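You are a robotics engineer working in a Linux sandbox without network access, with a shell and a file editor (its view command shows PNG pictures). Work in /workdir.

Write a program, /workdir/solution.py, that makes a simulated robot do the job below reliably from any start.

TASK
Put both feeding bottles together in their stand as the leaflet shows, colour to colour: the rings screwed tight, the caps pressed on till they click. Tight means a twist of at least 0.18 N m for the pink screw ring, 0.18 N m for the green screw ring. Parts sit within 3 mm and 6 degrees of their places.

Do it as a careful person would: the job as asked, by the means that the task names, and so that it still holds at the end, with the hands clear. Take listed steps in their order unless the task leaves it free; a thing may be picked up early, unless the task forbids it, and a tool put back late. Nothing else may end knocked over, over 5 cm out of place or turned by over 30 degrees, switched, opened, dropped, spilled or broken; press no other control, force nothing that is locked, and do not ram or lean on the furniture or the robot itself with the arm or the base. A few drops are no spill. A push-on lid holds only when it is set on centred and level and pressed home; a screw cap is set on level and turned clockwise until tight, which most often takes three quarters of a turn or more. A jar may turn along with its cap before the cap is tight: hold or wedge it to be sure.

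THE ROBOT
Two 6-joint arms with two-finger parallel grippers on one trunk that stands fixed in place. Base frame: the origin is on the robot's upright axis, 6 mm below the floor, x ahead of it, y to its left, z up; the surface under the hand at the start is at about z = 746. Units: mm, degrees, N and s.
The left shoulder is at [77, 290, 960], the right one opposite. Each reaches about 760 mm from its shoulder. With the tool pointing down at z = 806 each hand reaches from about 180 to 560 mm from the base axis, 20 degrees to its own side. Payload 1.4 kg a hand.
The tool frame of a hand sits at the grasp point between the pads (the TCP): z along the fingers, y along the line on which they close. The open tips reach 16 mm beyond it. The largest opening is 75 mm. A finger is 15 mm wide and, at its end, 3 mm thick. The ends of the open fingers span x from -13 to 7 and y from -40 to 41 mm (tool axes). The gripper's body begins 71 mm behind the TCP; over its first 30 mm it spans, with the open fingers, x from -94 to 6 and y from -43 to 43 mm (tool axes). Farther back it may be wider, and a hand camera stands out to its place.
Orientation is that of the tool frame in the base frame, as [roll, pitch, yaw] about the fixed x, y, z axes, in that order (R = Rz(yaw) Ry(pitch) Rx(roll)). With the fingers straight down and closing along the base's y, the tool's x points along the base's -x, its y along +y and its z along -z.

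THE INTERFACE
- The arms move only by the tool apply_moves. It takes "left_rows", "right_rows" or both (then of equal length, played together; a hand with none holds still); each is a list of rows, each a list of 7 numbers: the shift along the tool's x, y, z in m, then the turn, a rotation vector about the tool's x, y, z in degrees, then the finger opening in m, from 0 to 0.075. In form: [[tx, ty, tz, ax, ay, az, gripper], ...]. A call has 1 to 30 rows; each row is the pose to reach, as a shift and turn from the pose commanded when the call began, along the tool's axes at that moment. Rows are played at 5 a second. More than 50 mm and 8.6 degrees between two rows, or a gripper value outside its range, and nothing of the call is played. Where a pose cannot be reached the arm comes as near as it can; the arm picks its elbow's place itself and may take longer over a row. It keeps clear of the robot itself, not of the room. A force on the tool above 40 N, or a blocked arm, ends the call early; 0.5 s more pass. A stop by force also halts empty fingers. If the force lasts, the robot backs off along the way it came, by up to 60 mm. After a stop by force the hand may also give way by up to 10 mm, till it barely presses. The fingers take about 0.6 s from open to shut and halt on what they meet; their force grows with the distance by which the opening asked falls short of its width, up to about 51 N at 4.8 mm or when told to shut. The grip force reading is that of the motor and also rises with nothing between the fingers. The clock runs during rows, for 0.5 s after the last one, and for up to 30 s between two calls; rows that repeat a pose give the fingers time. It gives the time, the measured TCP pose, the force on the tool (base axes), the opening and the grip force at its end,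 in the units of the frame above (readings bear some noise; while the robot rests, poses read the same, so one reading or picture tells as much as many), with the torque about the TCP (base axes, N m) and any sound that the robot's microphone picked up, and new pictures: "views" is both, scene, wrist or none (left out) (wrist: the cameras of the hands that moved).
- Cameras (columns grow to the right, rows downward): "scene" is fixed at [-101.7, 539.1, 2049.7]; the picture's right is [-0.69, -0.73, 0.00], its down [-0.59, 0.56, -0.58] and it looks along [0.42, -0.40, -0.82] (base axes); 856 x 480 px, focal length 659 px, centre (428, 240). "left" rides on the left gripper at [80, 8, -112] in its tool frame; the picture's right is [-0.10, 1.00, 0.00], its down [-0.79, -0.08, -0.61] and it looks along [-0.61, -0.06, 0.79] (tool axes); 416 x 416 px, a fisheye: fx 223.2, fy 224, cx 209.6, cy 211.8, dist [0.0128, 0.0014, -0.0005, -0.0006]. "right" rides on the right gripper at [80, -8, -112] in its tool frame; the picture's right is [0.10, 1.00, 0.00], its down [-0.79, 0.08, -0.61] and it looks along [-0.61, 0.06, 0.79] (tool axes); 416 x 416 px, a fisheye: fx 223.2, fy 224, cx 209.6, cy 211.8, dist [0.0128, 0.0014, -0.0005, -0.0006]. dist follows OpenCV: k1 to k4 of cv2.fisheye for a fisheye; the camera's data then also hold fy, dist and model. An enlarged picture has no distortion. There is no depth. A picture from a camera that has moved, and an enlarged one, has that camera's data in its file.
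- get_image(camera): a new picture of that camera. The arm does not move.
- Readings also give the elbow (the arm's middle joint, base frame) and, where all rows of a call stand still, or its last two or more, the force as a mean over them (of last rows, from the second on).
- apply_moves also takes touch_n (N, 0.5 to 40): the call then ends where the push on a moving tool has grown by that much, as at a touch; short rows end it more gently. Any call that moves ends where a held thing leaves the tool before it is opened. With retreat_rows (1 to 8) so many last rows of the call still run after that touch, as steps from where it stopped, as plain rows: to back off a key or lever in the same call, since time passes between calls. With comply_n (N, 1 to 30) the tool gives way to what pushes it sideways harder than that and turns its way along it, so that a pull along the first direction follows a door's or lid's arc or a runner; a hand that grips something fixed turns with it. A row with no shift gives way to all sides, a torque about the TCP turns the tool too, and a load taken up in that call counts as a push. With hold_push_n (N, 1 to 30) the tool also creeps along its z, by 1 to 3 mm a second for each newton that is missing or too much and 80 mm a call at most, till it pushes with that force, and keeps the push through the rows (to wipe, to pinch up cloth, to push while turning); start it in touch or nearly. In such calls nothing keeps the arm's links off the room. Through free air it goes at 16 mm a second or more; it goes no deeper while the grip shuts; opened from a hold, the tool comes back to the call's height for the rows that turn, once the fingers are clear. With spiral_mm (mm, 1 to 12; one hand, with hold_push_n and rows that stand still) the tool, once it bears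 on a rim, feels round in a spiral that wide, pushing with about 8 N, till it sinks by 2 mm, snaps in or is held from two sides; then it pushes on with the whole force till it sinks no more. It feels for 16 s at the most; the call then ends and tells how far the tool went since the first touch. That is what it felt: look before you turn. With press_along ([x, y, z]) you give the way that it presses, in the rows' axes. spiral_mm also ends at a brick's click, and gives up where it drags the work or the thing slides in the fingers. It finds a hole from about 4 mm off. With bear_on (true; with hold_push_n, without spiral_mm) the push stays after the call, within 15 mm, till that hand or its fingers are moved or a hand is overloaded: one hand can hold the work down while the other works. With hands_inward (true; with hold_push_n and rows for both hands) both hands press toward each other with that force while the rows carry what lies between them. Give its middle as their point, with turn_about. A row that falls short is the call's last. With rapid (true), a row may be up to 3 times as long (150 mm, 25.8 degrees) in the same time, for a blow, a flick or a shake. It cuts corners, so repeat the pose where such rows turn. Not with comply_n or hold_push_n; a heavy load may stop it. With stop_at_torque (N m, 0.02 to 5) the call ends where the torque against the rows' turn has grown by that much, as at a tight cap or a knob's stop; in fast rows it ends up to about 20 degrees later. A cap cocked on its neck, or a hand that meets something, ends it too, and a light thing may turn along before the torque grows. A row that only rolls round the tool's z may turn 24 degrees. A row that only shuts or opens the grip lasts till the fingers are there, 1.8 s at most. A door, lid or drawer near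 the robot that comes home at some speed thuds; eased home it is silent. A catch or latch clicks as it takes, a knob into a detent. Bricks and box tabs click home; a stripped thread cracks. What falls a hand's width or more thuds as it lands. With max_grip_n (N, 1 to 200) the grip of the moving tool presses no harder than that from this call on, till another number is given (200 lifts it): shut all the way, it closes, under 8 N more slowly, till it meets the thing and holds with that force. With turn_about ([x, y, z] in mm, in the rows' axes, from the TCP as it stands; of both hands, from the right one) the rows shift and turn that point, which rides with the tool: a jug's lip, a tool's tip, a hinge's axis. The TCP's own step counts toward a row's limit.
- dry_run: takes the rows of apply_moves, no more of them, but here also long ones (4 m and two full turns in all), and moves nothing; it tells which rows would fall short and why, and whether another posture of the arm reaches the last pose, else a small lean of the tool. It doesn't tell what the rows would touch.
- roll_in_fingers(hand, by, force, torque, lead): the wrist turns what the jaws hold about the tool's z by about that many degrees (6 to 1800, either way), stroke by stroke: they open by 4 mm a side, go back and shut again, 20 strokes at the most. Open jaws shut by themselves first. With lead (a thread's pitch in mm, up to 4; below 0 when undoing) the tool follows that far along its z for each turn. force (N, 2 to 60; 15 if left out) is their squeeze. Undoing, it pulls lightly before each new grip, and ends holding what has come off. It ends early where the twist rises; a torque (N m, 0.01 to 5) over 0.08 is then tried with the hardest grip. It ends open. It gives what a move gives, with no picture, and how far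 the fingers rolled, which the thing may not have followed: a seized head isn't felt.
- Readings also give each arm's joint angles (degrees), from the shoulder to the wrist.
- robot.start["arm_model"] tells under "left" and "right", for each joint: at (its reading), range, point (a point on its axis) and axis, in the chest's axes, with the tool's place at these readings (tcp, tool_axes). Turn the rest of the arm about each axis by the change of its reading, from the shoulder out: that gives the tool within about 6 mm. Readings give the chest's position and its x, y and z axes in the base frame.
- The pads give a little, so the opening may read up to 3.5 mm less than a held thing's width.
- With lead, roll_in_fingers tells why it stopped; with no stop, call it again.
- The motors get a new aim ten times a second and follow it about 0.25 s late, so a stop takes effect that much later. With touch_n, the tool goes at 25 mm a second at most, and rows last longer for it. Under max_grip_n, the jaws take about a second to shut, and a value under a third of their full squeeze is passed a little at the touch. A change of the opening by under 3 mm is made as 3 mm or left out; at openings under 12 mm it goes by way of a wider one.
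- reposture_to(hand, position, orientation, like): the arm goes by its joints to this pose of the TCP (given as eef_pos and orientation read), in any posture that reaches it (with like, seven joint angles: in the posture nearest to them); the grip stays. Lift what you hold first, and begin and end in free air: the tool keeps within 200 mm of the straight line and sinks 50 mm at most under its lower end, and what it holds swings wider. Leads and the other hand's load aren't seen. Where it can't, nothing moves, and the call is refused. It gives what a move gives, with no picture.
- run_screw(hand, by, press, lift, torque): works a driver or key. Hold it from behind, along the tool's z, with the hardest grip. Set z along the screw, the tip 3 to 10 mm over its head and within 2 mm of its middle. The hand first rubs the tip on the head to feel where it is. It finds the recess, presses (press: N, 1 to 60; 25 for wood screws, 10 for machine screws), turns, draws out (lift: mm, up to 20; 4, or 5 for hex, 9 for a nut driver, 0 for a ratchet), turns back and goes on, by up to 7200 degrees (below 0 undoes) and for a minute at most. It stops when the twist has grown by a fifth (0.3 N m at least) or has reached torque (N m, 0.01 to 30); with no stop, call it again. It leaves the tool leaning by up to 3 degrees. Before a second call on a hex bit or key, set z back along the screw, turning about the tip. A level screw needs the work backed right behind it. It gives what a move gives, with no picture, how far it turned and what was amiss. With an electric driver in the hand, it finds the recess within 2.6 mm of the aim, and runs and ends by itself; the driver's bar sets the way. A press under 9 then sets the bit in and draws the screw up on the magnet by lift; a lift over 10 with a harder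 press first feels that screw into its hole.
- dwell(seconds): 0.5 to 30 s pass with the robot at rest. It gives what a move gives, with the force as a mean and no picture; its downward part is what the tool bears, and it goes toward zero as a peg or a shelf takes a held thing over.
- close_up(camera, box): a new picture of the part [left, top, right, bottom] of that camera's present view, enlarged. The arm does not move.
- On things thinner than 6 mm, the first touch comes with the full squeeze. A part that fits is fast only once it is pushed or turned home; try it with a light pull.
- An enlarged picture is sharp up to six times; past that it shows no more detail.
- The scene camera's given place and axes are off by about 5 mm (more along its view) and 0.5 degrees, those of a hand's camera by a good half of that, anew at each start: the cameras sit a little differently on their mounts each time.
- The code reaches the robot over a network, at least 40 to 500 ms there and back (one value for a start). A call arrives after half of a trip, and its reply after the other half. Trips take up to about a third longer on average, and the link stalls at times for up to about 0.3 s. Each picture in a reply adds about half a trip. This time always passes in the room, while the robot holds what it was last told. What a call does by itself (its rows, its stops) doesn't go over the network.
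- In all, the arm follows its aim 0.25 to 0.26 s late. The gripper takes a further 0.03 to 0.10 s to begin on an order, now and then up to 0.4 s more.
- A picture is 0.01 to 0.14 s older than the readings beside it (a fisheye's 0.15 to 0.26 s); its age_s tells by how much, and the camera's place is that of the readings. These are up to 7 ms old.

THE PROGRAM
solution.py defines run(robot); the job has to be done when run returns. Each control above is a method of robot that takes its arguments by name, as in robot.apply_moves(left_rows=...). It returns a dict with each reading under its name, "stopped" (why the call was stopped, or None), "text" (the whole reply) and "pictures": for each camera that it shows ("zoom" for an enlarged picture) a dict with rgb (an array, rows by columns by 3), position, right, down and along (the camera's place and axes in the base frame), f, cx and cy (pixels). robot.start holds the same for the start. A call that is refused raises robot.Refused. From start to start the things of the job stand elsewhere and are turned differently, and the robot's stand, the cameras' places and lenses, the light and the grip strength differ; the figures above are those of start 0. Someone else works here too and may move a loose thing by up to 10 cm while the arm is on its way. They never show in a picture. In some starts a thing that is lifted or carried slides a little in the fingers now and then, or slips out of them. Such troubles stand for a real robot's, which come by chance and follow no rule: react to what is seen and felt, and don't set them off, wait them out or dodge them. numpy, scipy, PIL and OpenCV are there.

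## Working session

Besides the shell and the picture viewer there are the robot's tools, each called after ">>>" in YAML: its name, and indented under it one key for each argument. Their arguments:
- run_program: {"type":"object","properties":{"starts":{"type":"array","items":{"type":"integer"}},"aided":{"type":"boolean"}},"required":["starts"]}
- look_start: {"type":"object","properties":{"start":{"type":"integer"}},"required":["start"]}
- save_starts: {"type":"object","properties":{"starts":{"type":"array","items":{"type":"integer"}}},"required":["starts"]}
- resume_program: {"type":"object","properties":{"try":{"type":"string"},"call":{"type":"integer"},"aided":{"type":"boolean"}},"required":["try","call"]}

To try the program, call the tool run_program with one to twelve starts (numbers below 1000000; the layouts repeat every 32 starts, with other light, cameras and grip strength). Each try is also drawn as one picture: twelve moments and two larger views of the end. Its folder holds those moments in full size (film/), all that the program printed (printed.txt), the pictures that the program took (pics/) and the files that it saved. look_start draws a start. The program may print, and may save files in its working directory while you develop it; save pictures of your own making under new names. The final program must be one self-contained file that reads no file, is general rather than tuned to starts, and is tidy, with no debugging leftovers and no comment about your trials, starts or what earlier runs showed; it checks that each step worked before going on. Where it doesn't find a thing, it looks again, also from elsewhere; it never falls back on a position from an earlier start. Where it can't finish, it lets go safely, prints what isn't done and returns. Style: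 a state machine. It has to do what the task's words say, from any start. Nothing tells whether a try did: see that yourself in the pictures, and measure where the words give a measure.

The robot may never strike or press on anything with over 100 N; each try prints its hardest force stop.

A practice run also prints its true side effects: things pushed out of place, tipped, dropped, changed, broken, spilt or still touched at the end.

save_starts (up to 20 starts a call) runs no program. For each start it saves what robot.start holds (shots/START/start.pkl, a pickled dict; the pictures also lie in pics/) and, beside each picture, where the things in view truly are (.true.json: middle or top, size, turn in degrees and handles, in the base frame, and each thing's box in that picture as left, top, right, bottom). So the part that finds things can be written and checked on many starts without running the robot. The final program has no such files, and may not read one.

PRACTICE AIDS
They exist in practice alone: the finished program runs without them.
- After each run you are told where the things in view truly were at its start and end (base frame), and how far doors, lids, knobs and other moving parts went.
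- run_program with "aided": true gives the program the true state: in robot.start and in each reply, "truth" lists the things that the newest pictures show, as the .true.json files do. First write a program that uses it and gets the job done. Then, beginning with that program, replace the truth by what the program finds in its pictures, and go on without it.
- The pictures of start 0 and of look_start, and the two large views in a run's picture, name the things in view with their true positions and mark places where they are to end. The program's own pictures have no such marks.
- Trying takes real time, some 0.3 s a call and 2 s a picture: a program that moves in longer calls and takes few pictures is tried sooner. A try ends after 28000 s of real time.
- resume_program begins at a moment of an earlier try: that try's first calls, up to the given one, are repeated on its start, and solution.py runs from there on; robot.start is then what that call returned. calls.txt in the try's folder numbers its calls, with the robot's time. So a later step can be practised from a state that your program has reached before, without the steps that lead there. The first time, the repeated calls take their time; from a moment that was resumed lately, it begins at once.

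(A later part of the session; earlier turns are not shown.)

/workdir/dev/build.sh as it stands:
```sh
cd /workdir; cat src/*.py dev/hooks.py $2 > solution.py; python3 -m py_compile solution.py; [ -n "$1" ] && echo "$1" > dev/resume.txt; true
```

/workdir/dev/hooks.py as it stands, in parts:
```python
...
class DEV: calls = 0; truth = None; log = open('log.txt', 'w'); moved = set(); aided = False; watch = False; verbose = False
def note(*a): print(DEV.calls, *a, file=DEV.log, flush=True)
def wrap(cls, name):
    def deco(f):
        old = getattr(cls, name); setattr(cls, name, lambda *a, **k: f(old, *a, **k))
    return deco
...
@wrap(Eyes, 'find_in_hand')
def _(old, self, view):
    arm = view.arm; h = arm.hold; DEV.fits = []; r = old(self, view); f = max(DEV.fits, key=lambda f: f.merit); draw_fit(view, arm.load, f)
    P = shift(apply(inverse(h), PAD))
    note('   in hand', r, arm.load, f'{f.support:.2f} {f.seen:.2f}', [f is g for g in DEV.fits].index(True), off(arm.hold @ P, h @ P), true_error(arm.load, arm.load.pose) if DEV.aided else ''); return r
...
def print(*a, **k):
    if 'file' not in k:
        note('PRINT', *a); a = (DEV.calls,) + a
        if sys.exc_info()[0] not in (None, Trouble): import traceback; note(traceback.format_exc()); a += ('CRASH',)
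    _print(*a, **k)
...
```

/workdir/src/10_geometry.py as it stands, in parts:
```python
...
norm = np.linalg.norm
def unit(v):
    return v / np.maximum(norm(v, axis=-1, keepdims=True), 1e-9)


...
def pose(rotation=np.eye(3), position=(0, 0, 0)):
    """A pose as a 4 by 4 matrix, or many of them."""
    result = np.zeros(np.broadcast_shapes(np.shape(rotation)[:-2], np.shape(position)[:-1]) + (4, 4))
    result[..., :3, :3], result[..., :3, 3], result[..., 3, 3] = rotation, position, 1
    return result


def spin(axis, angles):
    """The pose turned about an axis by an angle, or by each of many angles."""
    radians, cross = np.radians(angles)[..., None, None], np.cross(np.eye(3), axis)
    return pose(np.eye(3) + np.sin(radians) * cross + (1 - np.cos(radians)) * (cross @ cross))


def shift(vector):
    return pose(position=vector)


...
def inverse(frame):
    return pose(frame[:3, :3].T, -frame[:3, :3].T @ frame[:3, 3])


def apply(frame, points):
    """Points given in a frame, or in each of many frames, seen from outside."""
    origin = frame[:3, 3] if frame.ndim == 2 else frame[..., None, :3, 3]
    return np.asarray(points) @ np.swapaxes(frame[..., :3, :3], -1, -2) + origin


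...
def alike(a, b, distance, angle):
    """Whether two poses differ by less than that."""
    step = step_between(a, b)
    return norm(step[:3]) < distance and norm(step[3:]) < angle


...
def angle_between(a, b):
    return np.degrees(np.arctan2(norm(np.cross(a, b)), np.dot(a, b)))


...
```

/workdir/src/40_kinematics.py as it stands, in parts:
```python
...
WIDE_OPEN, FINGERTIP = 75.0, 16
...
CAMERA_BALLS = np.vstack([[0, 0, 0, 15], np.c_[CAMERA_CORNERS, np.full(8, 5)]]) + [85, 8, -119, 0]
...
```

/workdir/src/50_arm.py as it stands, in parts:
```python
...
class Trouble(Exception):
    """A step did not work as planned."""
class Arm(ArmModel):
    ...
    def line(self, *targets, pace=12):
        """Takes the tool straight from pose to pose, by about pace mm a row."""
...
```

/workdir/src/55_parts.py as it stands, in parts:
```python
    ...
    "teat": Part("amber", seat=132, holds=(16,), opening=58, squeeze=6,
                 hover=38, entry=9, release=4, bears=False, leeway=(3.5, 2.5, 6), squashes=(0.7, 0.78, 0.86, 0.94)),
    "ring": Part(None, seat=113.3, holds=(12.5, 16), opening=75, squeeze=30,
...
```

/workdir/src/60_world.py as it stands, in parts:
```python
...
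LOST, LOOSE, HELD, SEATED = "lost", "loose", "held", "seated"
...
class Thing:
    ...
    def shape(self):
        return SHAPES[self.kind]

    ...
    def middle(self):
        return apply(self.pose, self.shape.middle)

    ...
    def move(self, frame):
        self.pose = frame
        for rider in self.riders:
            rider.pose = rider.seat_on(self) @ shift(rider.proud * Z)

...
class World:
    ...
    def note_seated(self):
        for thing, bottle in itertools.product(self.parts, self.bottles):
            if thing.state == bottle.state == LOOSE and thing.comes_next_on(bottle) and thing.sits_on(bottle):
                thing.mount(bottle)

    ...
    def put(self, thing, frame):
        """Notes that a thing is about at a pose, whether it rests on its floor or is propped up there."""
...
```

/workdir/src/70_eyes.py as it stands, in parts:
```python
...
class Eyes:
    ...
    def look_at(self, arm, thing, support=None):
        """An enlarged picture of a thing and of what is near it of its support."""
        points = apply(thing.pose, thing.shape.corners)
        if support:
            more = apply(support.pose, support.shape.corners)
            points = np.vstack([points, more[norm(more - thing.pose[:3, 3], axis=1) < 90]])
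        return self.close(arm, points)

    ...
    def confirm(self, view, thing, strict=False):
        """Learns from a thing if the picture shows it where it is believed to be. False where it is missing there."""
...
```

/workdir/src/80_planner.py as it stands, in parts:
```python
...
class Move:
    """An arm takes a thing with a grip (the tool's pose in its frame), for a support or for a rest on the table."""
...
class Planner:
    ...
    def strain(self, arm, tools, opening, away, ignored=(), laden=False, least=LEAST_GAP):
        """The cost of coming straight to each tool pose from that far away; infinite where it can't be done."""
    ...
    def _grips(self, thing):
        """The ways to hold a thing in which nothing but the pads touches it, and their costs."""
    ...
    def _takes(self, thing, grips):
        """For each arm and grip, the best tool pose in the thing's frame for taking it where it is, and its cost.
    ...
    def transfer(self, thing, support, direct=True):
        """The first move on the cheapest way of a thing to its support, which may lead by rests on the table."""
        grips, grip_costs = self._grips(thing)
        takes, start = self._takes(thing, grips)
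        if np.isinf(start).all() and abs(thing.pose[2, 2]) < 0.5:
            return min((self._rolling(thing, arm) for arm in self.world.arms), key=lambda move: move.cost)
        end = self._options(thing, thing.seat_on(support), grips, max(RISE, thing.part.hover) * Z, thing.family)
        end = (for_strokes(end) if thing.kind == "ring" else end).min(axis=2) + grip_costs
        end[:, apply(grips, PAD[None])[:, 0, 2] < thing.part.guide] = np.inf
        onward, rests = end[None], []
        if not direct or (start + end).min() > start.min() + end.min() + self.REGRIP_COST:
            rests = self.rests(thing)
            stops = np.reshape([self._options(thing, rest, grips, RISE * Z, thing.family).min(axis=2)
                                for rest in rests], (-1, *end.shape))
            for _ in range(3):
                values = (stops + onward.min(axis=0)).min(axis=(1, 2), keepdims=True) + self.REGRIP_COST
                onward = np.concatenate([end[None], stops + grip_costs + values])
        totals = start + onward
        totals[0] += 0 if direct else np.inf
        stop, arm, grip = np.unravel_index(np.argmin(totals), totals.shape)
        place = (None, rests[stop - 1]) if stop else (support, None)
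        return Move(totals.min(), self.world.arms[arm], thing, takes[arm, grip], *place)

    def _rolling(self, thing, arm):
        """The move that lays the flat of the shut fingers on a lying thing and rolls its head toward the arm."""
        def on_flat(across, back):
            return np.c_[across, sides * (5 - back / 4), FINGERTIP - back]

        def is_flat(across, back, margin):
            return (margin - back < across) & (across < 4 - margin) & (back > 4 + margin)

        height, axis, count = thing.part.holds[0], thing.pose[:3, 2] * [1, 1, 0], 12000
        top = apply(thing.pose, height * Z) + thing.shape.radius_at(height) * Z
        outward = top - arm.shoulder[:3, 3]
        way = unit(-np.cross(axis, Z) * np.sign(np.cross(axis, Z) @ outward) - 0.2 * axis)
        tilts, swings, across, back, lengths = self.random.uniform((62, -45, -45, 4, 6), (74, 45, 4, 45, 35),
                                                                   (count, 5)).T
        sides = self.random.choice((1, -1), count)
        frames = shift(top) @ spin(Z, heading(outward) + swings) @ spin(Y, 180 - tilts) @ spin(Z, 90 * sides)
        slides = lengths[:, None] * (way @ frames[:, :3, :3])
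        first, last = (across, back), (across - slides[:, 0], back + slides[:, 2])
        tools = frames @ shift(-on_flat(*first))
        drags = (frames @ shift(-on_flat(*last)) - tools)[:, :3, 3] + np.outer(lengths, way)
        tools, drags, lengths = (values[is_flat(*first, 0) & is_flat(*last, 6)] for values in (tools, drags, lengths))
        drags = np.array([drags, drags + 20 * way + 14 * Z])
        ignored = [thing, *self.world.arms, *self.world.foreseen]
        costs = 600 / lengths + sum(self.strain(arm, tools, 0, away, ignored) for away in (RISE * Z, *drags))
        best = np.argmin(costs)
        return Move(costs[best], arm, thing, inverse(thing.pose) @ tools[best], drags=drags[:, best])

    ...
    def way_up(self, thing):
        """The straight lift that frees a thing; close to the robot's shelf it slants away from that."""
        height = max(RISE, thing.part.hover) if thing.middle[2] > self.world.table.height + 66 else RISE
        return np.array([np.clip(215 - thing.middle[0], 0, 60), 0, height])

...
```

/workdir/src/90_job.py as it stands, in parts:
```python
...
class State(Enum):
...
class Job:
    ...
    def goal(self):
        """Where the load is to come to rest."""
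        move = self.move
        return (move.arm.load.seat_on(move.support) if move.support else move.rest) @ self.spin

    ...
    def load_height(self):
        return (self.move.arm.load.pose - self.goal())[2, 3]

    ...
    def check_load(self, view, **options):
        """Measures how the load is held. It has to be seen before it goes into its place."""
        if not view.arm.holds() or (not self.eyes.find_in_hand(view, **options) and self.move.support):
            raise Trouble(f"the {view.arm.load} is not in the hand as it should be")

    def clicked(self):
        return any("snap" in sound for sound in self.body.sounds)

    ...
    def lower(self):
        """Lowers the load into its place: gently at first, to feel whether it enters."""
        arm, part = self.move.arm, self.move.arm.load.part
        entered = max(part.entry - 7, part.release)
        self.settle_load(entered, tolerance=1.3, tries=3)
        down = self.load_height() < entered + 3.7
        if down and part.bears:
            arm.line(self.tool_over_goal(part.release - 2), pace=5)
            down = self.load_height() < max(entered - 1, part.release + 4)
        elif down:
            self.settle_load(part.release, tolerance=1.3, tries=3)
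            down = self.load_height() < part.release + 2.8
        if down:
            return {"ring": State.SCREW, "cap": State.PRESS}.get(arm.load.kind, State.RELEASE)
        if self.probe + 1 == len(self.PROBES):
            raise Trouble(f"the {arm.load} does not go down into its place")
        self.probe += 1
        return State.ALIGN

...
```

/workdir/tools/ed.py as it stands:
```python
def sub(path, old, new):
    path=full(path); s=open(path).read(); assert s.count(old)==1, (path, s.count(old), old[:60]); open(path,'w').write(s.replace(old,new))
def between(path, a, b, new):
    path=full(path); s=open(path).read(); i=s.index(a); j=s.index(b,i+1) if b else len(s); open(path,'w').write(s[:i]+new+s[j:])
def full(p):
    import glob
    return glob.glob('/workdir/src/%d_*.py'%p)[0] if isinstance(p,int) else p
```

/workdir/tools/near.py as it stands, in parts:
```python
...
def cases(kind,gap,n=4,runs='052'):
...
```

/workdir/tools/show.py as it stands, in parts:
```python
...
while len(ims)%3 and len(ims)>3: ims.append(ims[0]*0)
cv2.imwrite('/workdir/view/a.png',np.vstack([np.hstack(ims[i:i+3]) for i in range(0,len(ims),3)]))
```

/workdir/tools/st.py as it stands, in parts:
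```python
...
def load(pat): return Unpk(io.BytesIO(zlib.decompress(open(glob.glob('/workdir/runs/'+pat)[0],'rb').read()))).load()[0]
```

```bash
cd /workdir && export OMP_NUM_THREADS=1 OPENBLAS_NUM_THREADS=1 && cp -r src dev/src_056 && sed -n 16,22p src/40_kinematics.py && grep -n "skin" src/20_shapes.py && cat dev/x_drop.py && python3 - <<'E'
import sys; sys.path.insert(0,'tools')
from ed import *
sub(80,'''        if np.isinf(start).all() and abs(thing.pose[2, 2]) < 0.5:
            return min((self._rolling(thing, arm) for arm in self.world.arms), key=lambda move: move.cost)
''','''        if np.isinf(start).all():
            means = [self._shoving, self._rolling] if abs(thing.pose[2, 2]) < 0.5 else [self._shoving]
            return min((plan(thing, arm) for plan in means for arm in self.world.arms), key=lambda move: move.cost)
''')
sub(80,'''    def _rolling(self, thing, arm):''','''    def _shoving(self, thing, arm):
        """The move in which the tips of the shut fingers push a thing out of a tight spot."""
        skin, count = apply(thing.pose, thing.shape.skin), 8000
        shoves = self.random.uniform(30, 70, (120, 1)) * spin(Z, np.arange(0, 360, 3))[:, :3, 0]
        room = self.world.room(skin + np.linspace(0, shoves, 6)[:, :, None], thing.family).min(axis=2)
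        astray = cdist(thing.middle[:2] + shoves[:, :2], self.spots[:, :2]).min(axis=1)
        useful = np.flatnonzero((room.min(axis=0) > room[0] - 1) & (np.minimum(room[-1], 60) > room[0] + 5))
        chosen = np.resize(useful, count * bool(len(useful)))
        ways = unit(shoves[chosen])
        run_ups = ways * (((thing.middle - skin) @ ways.T).max(axis=0)[:, None] + 14)
        swings, tilts, rolls = self.random.uniform((0, 5, 0), (360, 65, 360), (len(chosen), 3)).T
        tools = (shift(np.r_[thing.middle[:2], skin[:, 2].min() + 9] - run_ups)
                 @ spin(Z, swings) @ spin(Y, 180 - tilts) @ spin(Z, rolls) @ shift(-FINGERTIP * Z))
        drags, ignored = run_ups + shoves[chosen], [*self.world.arms, *self.world.foreseen]
        costs = (40 * np.exp(-room[-1, chosen] / 30) + astray[chosen] / 10
                 + self.strain(arm, tools, 0, self.way_up(thing), ignored)
                 + self.strain(arm, tools, 0, drags, [thing, *ignored])
                 + self.strain(arm, shift(drags) @ tools, 0, self.way_up(thing), [thing, *ignored]))
        if np.isinf(costs).all():
            return Move(np.inf, arm, thing, None)
        best = np.argmin(costs)
        return Move(costs[best], arm, thing, inverse(thing.pose) @ tools[best], drags=drags[[best]])

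    def _rolling(self, thing, arm):''')
E
cat > tools/near2.py <<'E'
from near import *
for kind in sys.argv[1].split(','):
    res=[];T=[]
    for j,t in cases(kind,0,2):
        s=''
        for k in range(5):
            g,_=j.planner._grips(t)
            if np.isfinite(j.planner._takes(t,g)[1].min()): s+='P';break
            t0=time.time(); m=min((j.planner._shoving(t,a) for a in j.world.arms),key=lambda m:m.cost); T.append(time.time()-t0)
            if np.isinf(m.cost): s+=f'X{t.middle[:2].round()}';break
            d=m.drags[0]; t.move(shift(unit(d)*0.6*(norm(d)-14-.8*t.shape.size*(kind!="tube")-30*(kind=="tube")))@t.pose); s+=f'{m.cost:.0f},'
        res.append(s)
    print(kind,' '.join(res),np.mean(T),flush=True)
E
cd tools; (timeout 550 python3 near2.py teat,tube > /tmp/a.txt 2>&1 &  timeout 550 python3 near2.py ring,cap > /tmp/b.txt 2>&1; wait; cat /tmp/a.txt /tmp/b.txt)
```

```text
# Balls (x, y, z, radius) that fill a finger from its inner face, the rest of the hand, and links of the arm.
FINGER_BALLS = np.array([(x, r, z, r + slack) for x, z, r, slack in (
    (-4, 14, 2, 0), (5, 10.5, 2, 0), (-10, 8, 2, 0), (-2, 5, 2.5, 0), (4.5, 2, 2.5, 0), (-16, -1, 3, 0), (-6, -3, 3, 0),
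    (3.5, -8, 3.5, 0), (-24, -10, 3.5, 0), (-11, -12, 4, 0), (2, -19, 5, 1), (-34, -22, 6, 1), (-17, -23, 6, 1),
    (0, -32, 8, 1), (-48, -34, 9, 1), (-24, -36, 9, 1), (-4, -50, 12, 2), (-28, -52, 12, 2), (-50, -52, 12, 2),
    (-68, -49, 12, 2), (-85, -54, 12, 2))])
ON_FINGERS = 2 * len(FINGER_BALLS)  # so many of the balls of a hand, which come first, are those of its fingers
55:    def skin(self):
Job.MOST_SETBACKS = 6
DEV.rng = np.random.default_rng(START); DEV.drop = None; DEV.drops = 0
@wrap(Job, 'pick')
def _(old, self):
    r = old(self); DEV.drop = None
    if r == State.LIFT and DEV.drops < 3 and DEV.rng.random() < .22: DEV.drop = DEV.rng.choice(['lift', 'go', 'go', 'go'])
    return r
@wrap(Arm, 'follow')
def _(old, self, path, *a, **k):
    if self.load and len(path) > 3 and (DEV.drop, DEV.state) in (('lift', State.LIFT), ('go', State.CARRY), ('go', State.CLAMP)):
        DEV.drop = None; DEV.drops += 1; n = DEV.rng.integers(1, len(path) - 1); old(self, path[:n], rest=0)
        self.gap = min(self.opening + 14, 75); old(self, path[n:n + 1]); self.gap = 0; self.play([self.command] * 3)
        raise Trouble(f"DROP {self.load} {n}/{len(path)} {self.load.middle}")
    old(self, path, *a, **k)
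@wrap(Job, 'choose')
def _(old, self): return State.FINISH if DEV.calls > 900 else old(self)
teat 40,23,14,8,P 34,33,42,X[550. -89.] 20,P 32,18,P 17,15,9,P 21,P X[498.  78.] 12,P 27,P 24,15,P P 33,19,P P X[ 446. -116.] 22,P P 58,49,43,34,P 29,31,P P 29,17,18,13,P P 51,38,29,X[628. -70.] X[625. -58.] X[622.  -9.] 3.124114978313446
tube P P 55,27,P P 17,P P 35,P P 21,P 11,P P P P 30,X[519. -61.] P X[536.  67.] P P P 29,P P X[ 615. -138.] 54,X[ 569. -121.] P 3.488660060442411
ring X[546.  -7.] 24,P 17,P P 20,9,P P 14,P 17,P 21,P P P 15,P P 29,P 22,P P X[ 550. -197.] 36,29,P P 27,P 17,P 18,P 34,40,P 24,P 3.7847941637039186
cap P P 29,31,26,23,P P P 13,P P 16,P P P P P 18,P 75,X[540. -28.] X[624. -31.] P 18,P P 18,P 17,P P X[624. -96.] P 25,P 3.6979600111643474
```

```bash
cd /workdir && export OMP_NUM_THREADS=1 OPENBLAS_NUM_THREADS=1 && sed -n 50,62p src/20_shapes.py && cat > tools/near3.py <<'E'
from near import *
import matplotlib; matplotlib.use('Agg'); import matplotlib.pyplot as plt
kind=sys.argv[1]; fig,ax=plt.subplots(4,6,figsize=(18,12)); 
for a,(j,t) in zip(ax.flat,cases(kind,0,2)):
    w=j.world
    for o in w.things:
        if o.pose is None: continue
        p=apply(o.pose,o.shape.corners)[:,:2]; p=p[ConvexHull(p).vertices]; a.fill(-p[:,1],p[:,0],alpha=.4,color='r' if o is t else 'k')
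    s=''
    for arm in w.arms:
        for k in range(3):
            m=j.planner._shoving(t,arm); s+=f'{m.cost:.0f} '
            if m.cost<np.inf:
                T=t.pose@m.grip; p=apply(T,16*Z); d=m.drags[0]; q=apply(T,-80*Z); c='b' if arm.name=='left' else 'g'
                a.arrow(-p[1],p[0],-d[1],d[0],color=c,head_width=5); a.plot([-p[1],-q[1]],[p[0],q[0]],':',color=c)
    a.set_title(s); a.set_xlim(-t.middle[1]-170,-t.middle[1]+170); a.set_ylim(t.middle[0]-170,t.middle[0]+170)
plt.tight_layout(); plt.savefig('/workdir/view/a.png',dpi=80)
E
cd tools; python3 near3.py teat
```

```text
    def radius_at(self, height):
        inside = self.distances[int(round((height + self.BORDER) / self.CELL))] < 0
        return self.CELL * np.flatnonzero(inside).max()

    @cached_property
    def skin(self):
        """Points spread over the surface."""
        heights = np.linspace(0.5, self.height - 0.5, int(self.height / 11) + 2)
        return np.vstack([circle(self.radius_at(z), z, int(self.radius_at(z) / 4) + 2) for z in heights])

    def outline(self, eye, colour, spacing):
        """The edges that show from the point eye."""
        radii, heights = self.profile.TTraceback (most recent call last):
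  File "/workdir/tools/near3.py", line 2, in <module>
    import matplotlib; matplotlib.use('Agg'); import matplotlib.pyplot as plt
    ^^^^^^^^^^^^^^^^^
ModuleNotFoundError: No module named 'matplotlib'
```

View /workdir/view/a.png

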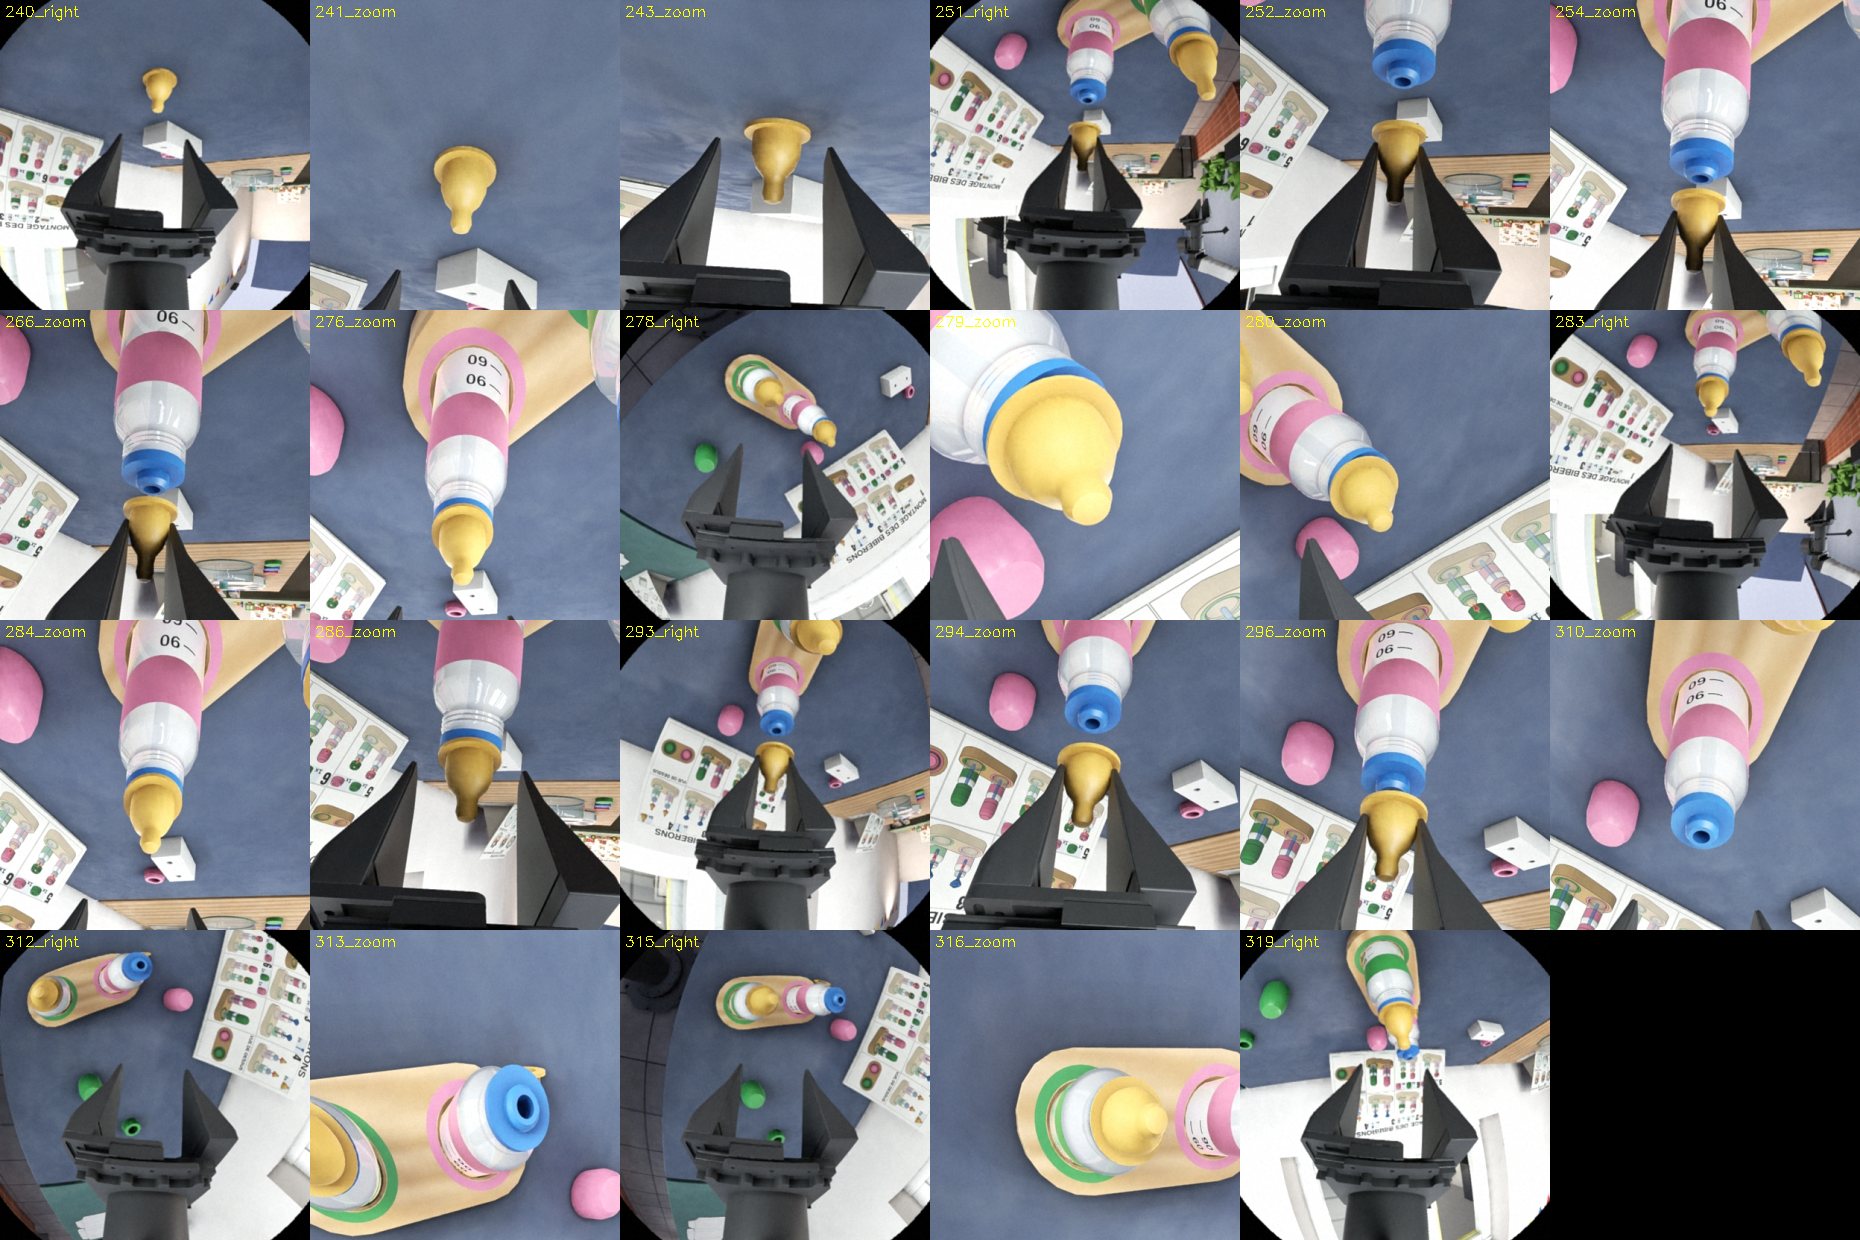

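```bash
cd /workdir && export OMP_NUM_THREADS=1 OPENBLAS_NUM_THREADS=1 && cat > tools/near3.py <<'E'
from near import *
kind=sys.argv[1]; T=[]
for j,t in cases(kind,0,2):
    w=j.world; im=np.full((240,240,3),255,np.uint8)
    px=lambda p:np.int32((120-0.7*(np.asarray(p)[...,:2]-t.middle[:2]))[...,::-1])
    for o in w.things:
        if o.pose is None: continue
        cv2.polylines(im,[cv2.convexHull(px(apply(o.pose,o.shape.corners)).copy())],True,(0,0,255) if o is t else (0,0,0),1,16)
    s=''
    for arm in w.arms:
        for k in range(3):
            m=j.planner._shoving(t,arm); s+=f'{m.cost:.0f} '
            if m.cost<np.inf:
                F=t.pose@m.grip; p=apply(F,16*Z); c=(255,0,0) if arm.name=='left' else (0,150,0)
                cv2.arrowedLine(im,tuple(px(p)),tuple(px(p+m.drags[0])),c,2,16); cv2.line(im,tuple(px(p)),tuple(px(apply(F,-80*Z))),c,1,16)
    cv2.putText(im,s,(3,14),0,.45,(0,0,160)); im[-1]=im[:,-1]=0; T.append(im)
while len(T)%6:T.append(0*im)
cv2.imwrite('/workdir/view/b.png',np.vstack([np.hstack(T[i:i+6]) for i in range(0,len(T),6)]))
E
cd tools; python3 near3.py teat && echo ok
```

```text
ok
```

View /workdir/view/b.png

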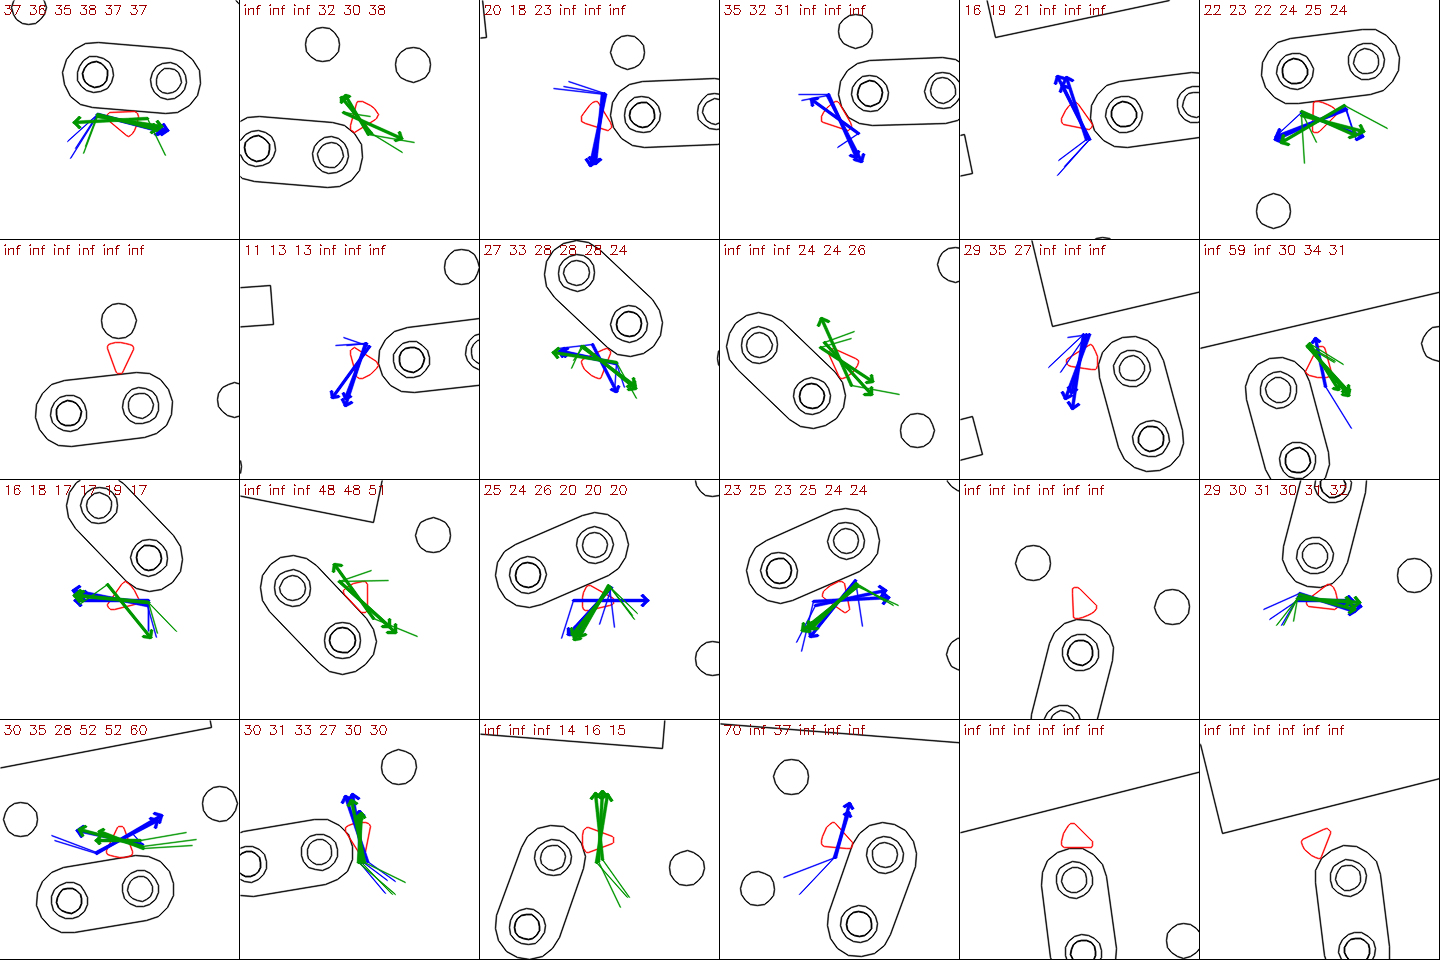

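```bash
cd /workdir && python3 - <<'E'
import sys; sys.path.insert(0,'tools')
from ed import *
sub(90,'''            down = self.load_height() < part.release + 2.8
        if down:
''','''            down = self.load_height() < part.release + 2.8 and (arm.load.kind != "teat" or self.looks_entered())
        if down:
''')
sub(90,'''    def clicked(self):
''','''    def looks_entered(self):
        """Whether a soft load has truly gone down over its support, and not just given way in the fingers."""
        arm, part, before = self.move.arm, self.move.arm.load.part, self.move.arm.hold
        view = self.eyes.look_at(arm, arm.load, self.move.support)
        self.eyes.confirm(view, self.move.support)
        self.check_load(view)
        if not alike(before, arm.hold, np.inf, 8):
            raise Trouble(f"the {arm.load} has tipped in the fingers")
        return self.load_height() < part.release + 2.8

    def clicked(self):
''')
sub(55,'entry=9, release=4,','entry=9, release=3,')
sub('dev/hooks.py','''def _(old, self, view):
    arm = view.arm; h = arm.hold; DEV.fits = []; r = old(self, view);''','''def _(old, self, view, **k):
    arm = view.arm; h = arm.hold; DEV.fits = []; r = old(self, view, **k);''')
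E
grep -n -A6 "^def alike" src/10_geometry.py
cat > dev/x_teat.py <<'E'
DEV.n = 0
def rel(job):
    arm = job.move.arm; L = arm.load; u = unit((apply(arm.tool, CAMERA_BALLS[0, :3]) - L.pose[:3, 3]) * [1, 1, 0]); return np.array([u, np.cross(Z, u), Z])
@wrap(Job, 'choose')
def _(old, self):
    w = self.world; w.note_seated(); on = [t for t in w.parts if t.kind == 'teat' and t.state == SEATED]
    if not on: return State.DONE if self.setbacks > 6 else old(self)
    DEV.n += 1; self.setbacks = 0
    if DEV.n >= 16: return State.DONE
    t = on[0]; b = [b for b in w.bottles if b is not t.carrier][0]; p = t.pose; w.put(t, p)
    self.move = self.planner.transfer(t, b, direct=DEV.n % 3 == 0)
    return State.PICK if self.move.cost < np.inf else State.DONE
@wrap(Job, 'lower')
def _(old, self):
    arm = self.move.arm
    if arm.load.kind != 'teat': return old(self)
    DEV.looked = False; B = rel(self); a = B @ (arm.load.pose - self.goal())[:3, 3]; ta = truly(self); probe = self.probe
    try: r = old(self); return r
    except Trouble as e: r = e; raise
    finally:
        if not DEV.looked: DEV.b = B @ (arm.load.pose - self.goal())[:3, 3]; self.eyes.look_at(arm, arm.load, self.move.support)
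        note('TEAT', DEV.n % 3 == 0 and DEV.n > 0, probe, 'from', a, *ta, 'felt', DEV.b, 'seen', B @ (arm.load.pose - self.goal())[:3, 3], f'{angle_between(arm.load.pose[:3, 2], Z):.0f}', 'true', *truly(self), arm.opening, r)
def truly(job):
    L = job.move.arm.load; f = lambda k: min([t for t in DEV.truth if t['name'].endswith(k)], key=lambda t: norm((t['centre'] - L.middle)[:2]), default=dict(centre=np.full(3, np.nan), tilt=0))
    t, u = f('teat'), f('tube'); return rel(job) @ (np.array(t['centre']) - u['centre']) - 68 * Z, t['tilt']
@wrap(Job, 'looks_entered')
def _(old, self):
    DEV.looked = True; DEV.b = rel(self) @ (self.move.arm.load.pose - self.goal())[:3, 3]; return old(self)
E
bash dev/build.sh '' dev/x_teat.py
```

```text
88:def alike(a, b, distance, angle):
89-    """Whether two poses differ by less than that."""
90-    step = step_between(a, b)
91-    return norm(step[:3]) < distance and norm(step[3:]) < angle
92-
93-
94-def lever(offset):
```

>>> run_program:
  starts: [1049,1042,1030,1021,400,401]
  aided: true

```text
start 1049: the program ran to its end; ended at 1449 s after 982 calls; force stops 0; side effects: none; picture: runs/057_start1049/film.png
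truly, at the start (base frame, mm): beech bottle stand middle [471.0, -109.0, 760.0], turned -157.0 degrees; pink feeding bottle middle [628.0, -297.0, 805.0], turned -99.0 degrees; blue vent tube middle [700.0, 116.0, 755.0], turned -41.0 degrees; amber teat middle [410.0, -453.0, 762.0], turned 52.0 degrees; green feeding bottle middle [388.0, 39.0, 805.0], turned 7.0 degrees; blue vent tube middle [505.0, 203.0, 755.0], turned -86.0 degrees; amber teat middle [535.0, 109.0, 762.0], turned 37.0 degrees; pink screw ring middle [709.0, 325.0, 754.0], turned -3.0 degrees; pink teat cap middle [665.0, -103.0, 767.0], turned 136.0 degrees; green screw ring middle [597.0, -435.0, 754.0], turned 98.0 degrees; green teat cap middle [491.0, -303.0, 767.0], turned 46.0 degrees
truly, at the end (base frame, mm): beech bottle stand middle [471.0, -108.0, 760.0], turned -157.0 degrees; pink feeding bottle middle [520.0, -88.0, 813.0], turned -35.0 degrees; blue vent tube middle [520.0, -87.0, 834.0], turned 116.0 degrees; amber teat middle [520.0, -87.0, 902.0], turned 99.0 degrees; green feeding bottle middle [424.0, -128.0, 813.0], turned -20.0 degrees; blue vent tube middle [423.0, -128.0, 834.0], turned 26.0 degrees; amber teat middle [535.0, 109.0, 762.0], turned 37.0 degrees; pink screw ring middle [709.0, 325.0, 754.0], turned -3.0 degrees; pink teat cap middle [665.0, -103.0, 767.0], turned 136.0 degrees; green screw ring middle [597.0, -435.0, 754.0], turned 98.0 degrees; green teat cap middle [491.0, -303.0, 767.0], turned 46.0 degrees; leaflet middle [874.0, -40.0, 875.0], turned -95.0 degrees; white draining block middle [632.0, 251.0, 760.0], turned -93.0 degrees
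556 lower: the amber teat has tipped in the fingers
572 lower: the amber teat has tipped in the fingers
632 lower: the amber teat has tipped in the fingers

start 1042: the program ran to its end; ended at 1473 s after 932 calls; force stops 0; side effects: none; picture: runs/057_start1042/film.png
truly, at the start (base frame, mm): beech bottle stand middle [524.0, 95.0, 761.0], turned 44.0 degrees; pink feeding bottle middle [613.0, -185.0, 806.0], turned 34.0 degrees; blue vent tube middle [378.0, 377.0, 755.0], turned 8.0 degrees; amber teat middle [456.0, -78.0, 763.0], turned 102.0 degrees; green feeding bottle middle [546.0, 254.0, 806.0], turned -92.0 degrees; blue vent tube middle [479.0, 451.0, 755.0], turned 113.0 degrees; amber teat middle [351.0, 135.0, 763.0], turned -31.0 degrees; pink screw ring middle [515.0, 337.0, 754.0], turned 37.0 degrees; pink teat cap middle [487.0, -197.0, 768.0], turned -106.0 degrees; green screw ring middle [508.0, -278.0, 754.0], turned 147.0 degrees; green teat cap middle [639.0, -69.0, 768.0], turned 85.0 degrees; white draining block middle [604.0, 381.0, 761.0], turned -89.0 degrees
truly, at the end (base frame, mm): beech bottle stand middle [524.0, 95.0, 761.0], turned 44.0 degrees; pink feeding bottle middle [488.0, 59.0, 814.0], turned 69.0 degrees; blue vent tube middle [563.0, 132.0, 835.0], turned 58.0 degrees; amber teat middle [563.0, 132.0, 903.0], turned 112.0 degrees; green feeding bottle middle [562.0, 132.0, 814.0], turned -78.0 degrees; blue vent tube middle [487.0, 58.0, 835.0], turned 92.0 degrees; amber teat middle [351.0, 135.0, 763.0], turned -31.0 degrees; pink screw ring middle [515.0, 337.0, 754.0], turned 37.0 degrees; pink teat cap middle [487.0, -197.0, 768.0], turned -106.0 degrees; green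 screw ring middle [508.0, -278.0, 754.0], turned 147.0 degrees; green teat cap middle [639.0, -69.0, 768.0], turned 85.0 degrees; leaflet middle [788.0, 203.0, 875.0], turned -101.0 degrees; white draining block middle [604.0, 381.0, 761.0], turned -89.0 degrees
500 lower: the amber teat has tipped in the fingers
842 pick: the fingers shut to 34.6 mm on the amber teat

start 1030: the program ran to its end; ended at 1455 s after 935 calls; force stops 0; side effects: none; picture: runs/057_start1030/film.png
truly, at the start (base frame, mm): beech bottle stand middle [457.0, 45.0, 752.0], turned -84.0 degrees; pink feeding bottle middle [564.0, -69.0, 797.0], turned 176.0 degrees; blue vent tube middle [282.0, 118.0, 746.0], turned 47.0 degrees; amber teat middle [586.0, 36.0, 754.0], turned -54.0 degrees; green feeding bottle middle [596.0, 152.0, 797.0], turned 150.0 degrees; blue vent tube middle [415.0, 264.0, 746.0], turned -59.0 degrees; amber teat middle [575.0, 239.0, 754.0], turned -13.0 degrees; pink screw ring middle [388.0, 416.0, 746.0], turned -119.0 degrees; pink teat cap middle [537.0, -363.0, 759.0], turned 11.0 degrees; green screw ring middle [369.0, -72.0, 746.0], turned -121.0 degrees; green teat cap middle [528.0, -223.0, 759.0], turned 35.0 degrees; white draining block middle [505.0, 362.0, 752.0], turned -84.0 degrees
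truly, at the end (base frame, mm): beech bottle stand middle [456.0, 45.0, 752.0], turned -84.0 degrees; pink feeding bottle middle [452.0, 96.0, 805.0], turned 163.0 degrees; blue vent tube middle [461.0, -8.0, 826.0], turned -137.0 degrees; amber teat middle [586.0, 36.0, 754.0], turned -54.0 degrees; green feeding bottle middle [462.0, -8.0, 805.0], turned 134.0 degrees; blue vent tube middle [452.0, 96.0, 826.0], turned 8.0 degrees; amber teat middle [460.0, -7.0, 894.0], turned -53.0 degrees; pink screw ring middle [388.0, 416.0, 746.0], turned -119.0 degrees; pink teat cap middle [537.0, -363.0, 759.0], turned 11.0 degrees; green screw ring middle [369.0, -72.0, 746.0], turned -121.0 degrees; green teat cap middle [528.0, -223.0, 759.0], turned 35.0 degrees; leaflet middle [762.0, 58.0, 867.0], turned -82.0 degrees; white draining block middle [505.0, 362.0, 752.0], turned -84.0 degrees

start 1021: the program ran to its end; ended at 1454 s after 955 calls; force stops 0; side effects: none; picture: runs/057_start1021/film.png
truly, at the start (base frame, mm): beech bottle stand middle [461.0, 23.0, 750.0], turned -81.0 degrees; pink feeding bottle middle [535.0, -139.0, 795.0], turned -118.0 degrees; blue vent tube middle [342.0, 338.0, 744.0], turned 164.0 degrees; amber teat middle [375.0, -86.0, 752.0], turned -81.0 degrees; green feeding bottle middle [553.0, 96.0, 795.0], turned -126.0 degrees; blue vent tube middle [428.0, 532.0, 744.0], turned 129.0 degrees; amber teat middle [505.0, 282.0, 752.0], turned 81.0 degrees; pink screw ring middle [242.0, 336.0, 744.0], turned -32.0 degrees; pink teat cap middle [443.0, -150.0, 757.0], turned -9.0 degrees; green screw ring middle [347.0, 31.0, 744.0], turned -112.0 degrees; green teat cap middle [719.0, -203.0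, 757.0], turned 1.0 degrees; white draining block middle [477.0, 409.0, 750.0], turned -79.0 degrees; leaflet middle [712.0, 101.0, 865.0], turned -80.0 degrees
truly, at the end (base frame, mm): beech bottle stand middle [461.0, 23.0, 750.0], turned -81.0 degrees; pink feeding bottle middle [454.0, 74.0, 803.0], turned -129.0 degrees; blue vent tube middle [470.0, -29.0, 824.0], turned 74.0 degrees; amber teat middle [456.0, 74.0, 892.0], turned -62.0 degrees; green feeding bottle middle [470.0, -29.0, 803.0], turned -132.0 degrees; blue vent tube middle [455.0, 74.0, 824.0], turned 93.0 degrees; amber teat middle [515.0, 235.0, 743.0], turned -79.0 degrees; pink screw ring middle [242.0, 336.0, 744.0], turned -32.0 degrees; pink teat cap middle [443.0, -150.0, 757.0], turned -9.0 degrees; green screw ring middle [347.0, 31.0, 744.0], turned -112.0 degrees; green teat cap middle [719.0, -203.0, 757.0], turned 1.0 degrees; leaflet middle [712.0, 101.0, 865.0], turned -80.0 degrees; white draining block middle [477.0, 409.0, 750.0], turned -79.0 degrees
41 carry: stopped in row 7 (left hand): the held thing left the tool; the commanded pose is now the measured one
190 check: the amber teat does not sit in its place
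530 lift: stopped in row 8 (left hand): the held thing left the tool; the commanded pose is now the measured one
562 lower: the amber teat has tipped in the fingers
591 lower: the amber teat has tipped in the fingers
622 carry: stopped in row 12 (left hand): the held thing left the tool; the commanded pose is now the measured one
882 lower: the amber teat has tipped in the fingers
884 carry: the amber teat cannot be put down as it is held
885 carry: the amber teat cannot be put down as it is held

start 400: the program ran to its end; ended at 1210 s after 856 calls; force stops 0; side effects: none; picture: runs/057_start400/film.png
truly, at the start (base frame, mm): beech bottle stand middle [405.0, 27.0, 758.0], turned -134.0 degrees; pink feeding bottle middle [440.0, -265.0, 803.0], turned 43.0 degrees; blue vent tube middle [452.0, 416.0, 752.0], turned -16.0 degrees; amber teat middle [525.0, -360.0, 760.0], turned -15.0 degrees; green feeding bottle middle [461.0, 229.0, 803.0], turned -179.0 degrees; blue vent tube middle [594.0, -89.0, 752.0], turned -80.0 degrees; amber teat middle [431.0, 300.0, 760.0], turned 81.0 degrees; pink screw ring middle [646.0, 198.0, 752.0], turned -176.0 degrees; pink teat cap middle [321.0, -280.0, 765.0], turned -162.0 degrees; green screw ring middle [318.0, -159.0, 752.0], turned -50.0 degrees; green teat cap middle [555.0, -214.0, 765.0], turned -146.0 degrees; white draining block middle [581.0, 289.0, 758.0], turned -95.0 degrees
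truly, at the end (base frame, mm): beech bottle stand middle [405.0, 27.0, 758.0], turned -134.0 degrees; pink feeding bottle middle [441.0, 65.0, 811.0], turned -9.0 degrees; blue vent tube middle [442.0, 65.0, 832.0], turned -54.0 degrees; amber teat middle [525.0, -360.0, 760.0], turned -15.0 degrees; green feeding bottle middle [369.0, -10.0, 811.0], turned 147.0 degrees; blue vent tube middle [370.0, -10.0, 832.0], turned -159.0 degrees; amber teat middle [370.0, -11.0, 900.0], turned 91.0 degrees; pink screw ring middle [646.0, 198.0, 752.0], turned -176.0 degrees; pink teat cap middle [321.0, -280.0, 765.0], turned -162.0 degrees; green screw ring middle [318.0, -159.0, 752.0], turned -50.0 degrees; green teat cap middle [555.0, -214.0, 765.0], turned -146.0 degrees; white draining block middle [581.0, 289.0, 758.0], turned -95.0 degrees; leaflet middle [783.0, -9.0, 873.0], turned -94.0 degrees
500 lower: the amber teat has tipped in the fingers
570 pick: the fingers shut to 34.6 mm on the amber teat
699 lower: the amber teat has tipped in the fingers

start 401: the program ran to its end; ended at 1496 s after 991 calls; force stops 0; side effects: none; picture: runs/057_start401/film.png
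truly, at the start (base frame, mm): beech bottle stand middle [514.0, 10.0, 765.0], turned 15.0 degrees; pink feeding bottle middle [505.0, -129.0, 810.0], turned -162.0 degrees; blue vent tube middle [543.0, 326.0, 760.0], turned 56.0 degrees; amber teat middle [712.0, -351.0, 767.0], turned 144.0 degrees; green feeding bottle middle [489.0, 118.0, 810.0], turned 158.0 degrees; blue vent tube middle [338.0, 147.0, 759.0], turned 99.0 degrees; amber teat middle [271.0, 49.0, 767.0], turned -49.0 degrees; pink screw ring middle [374.0, 242.0, 759.0], turned -38.0 degrees; pink teat cap middle [483.0, -379.0, 772.0], turned -30.0 degrees; green screw ring middle [365.0, -21.0, 759.0], turned 14.0 degrees; green teat cap middle [631.0, -207.0, 772.0], turned -85.0 degrees; white draining block middle [455.0, 302.0, 765.0], turned -75.0 degrees
truly, at the end (base frame, mm): beech bottle stand middle [514.0, 10.0, 765.0], turned 15.0 degrees; pink feeding bottle middle [464.0, -4.0, 818.0], turned -179.0 degrees; blue vent tube middle [464.0, -4.0, 839.0], turned 168.0 degrees; amber teat middle [712.0, -351.0, 767.0], turned 144.0 degrees; green feeding bottle middle [565.0, 22.0, 818.0], turned -177.0 degrees; blue vent tube middle [565.0, 22.0, 839.0], turned 42.0 degrees; amber teat middle [566.0, 22.0, 907.0], turned -26.0 degrees; pink screw ring middle [374.0, 242.0, 759.0], turned -38.0 degrees; pink teat cap middle [483.0, -379.0, 772.0], turned -30.0 degrees; green screw ring middle [365.0, -21.0, 759.0], turned 14.0 degrees; green teat cap middle [631.0, -207.0, 772.0], turned -85.0 degrees; leaflet middle [764.0, -47.0, 880.0], turned -77.0 degrees; white draining block middle [455.0, 302.0, 765.0], turned -75.0 degrees
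431 align: the amber teat is not in the hand as it should be
436 carry: the amber teat or its place has shifted
453 lower: the amber teat has tipped in the fingers
```

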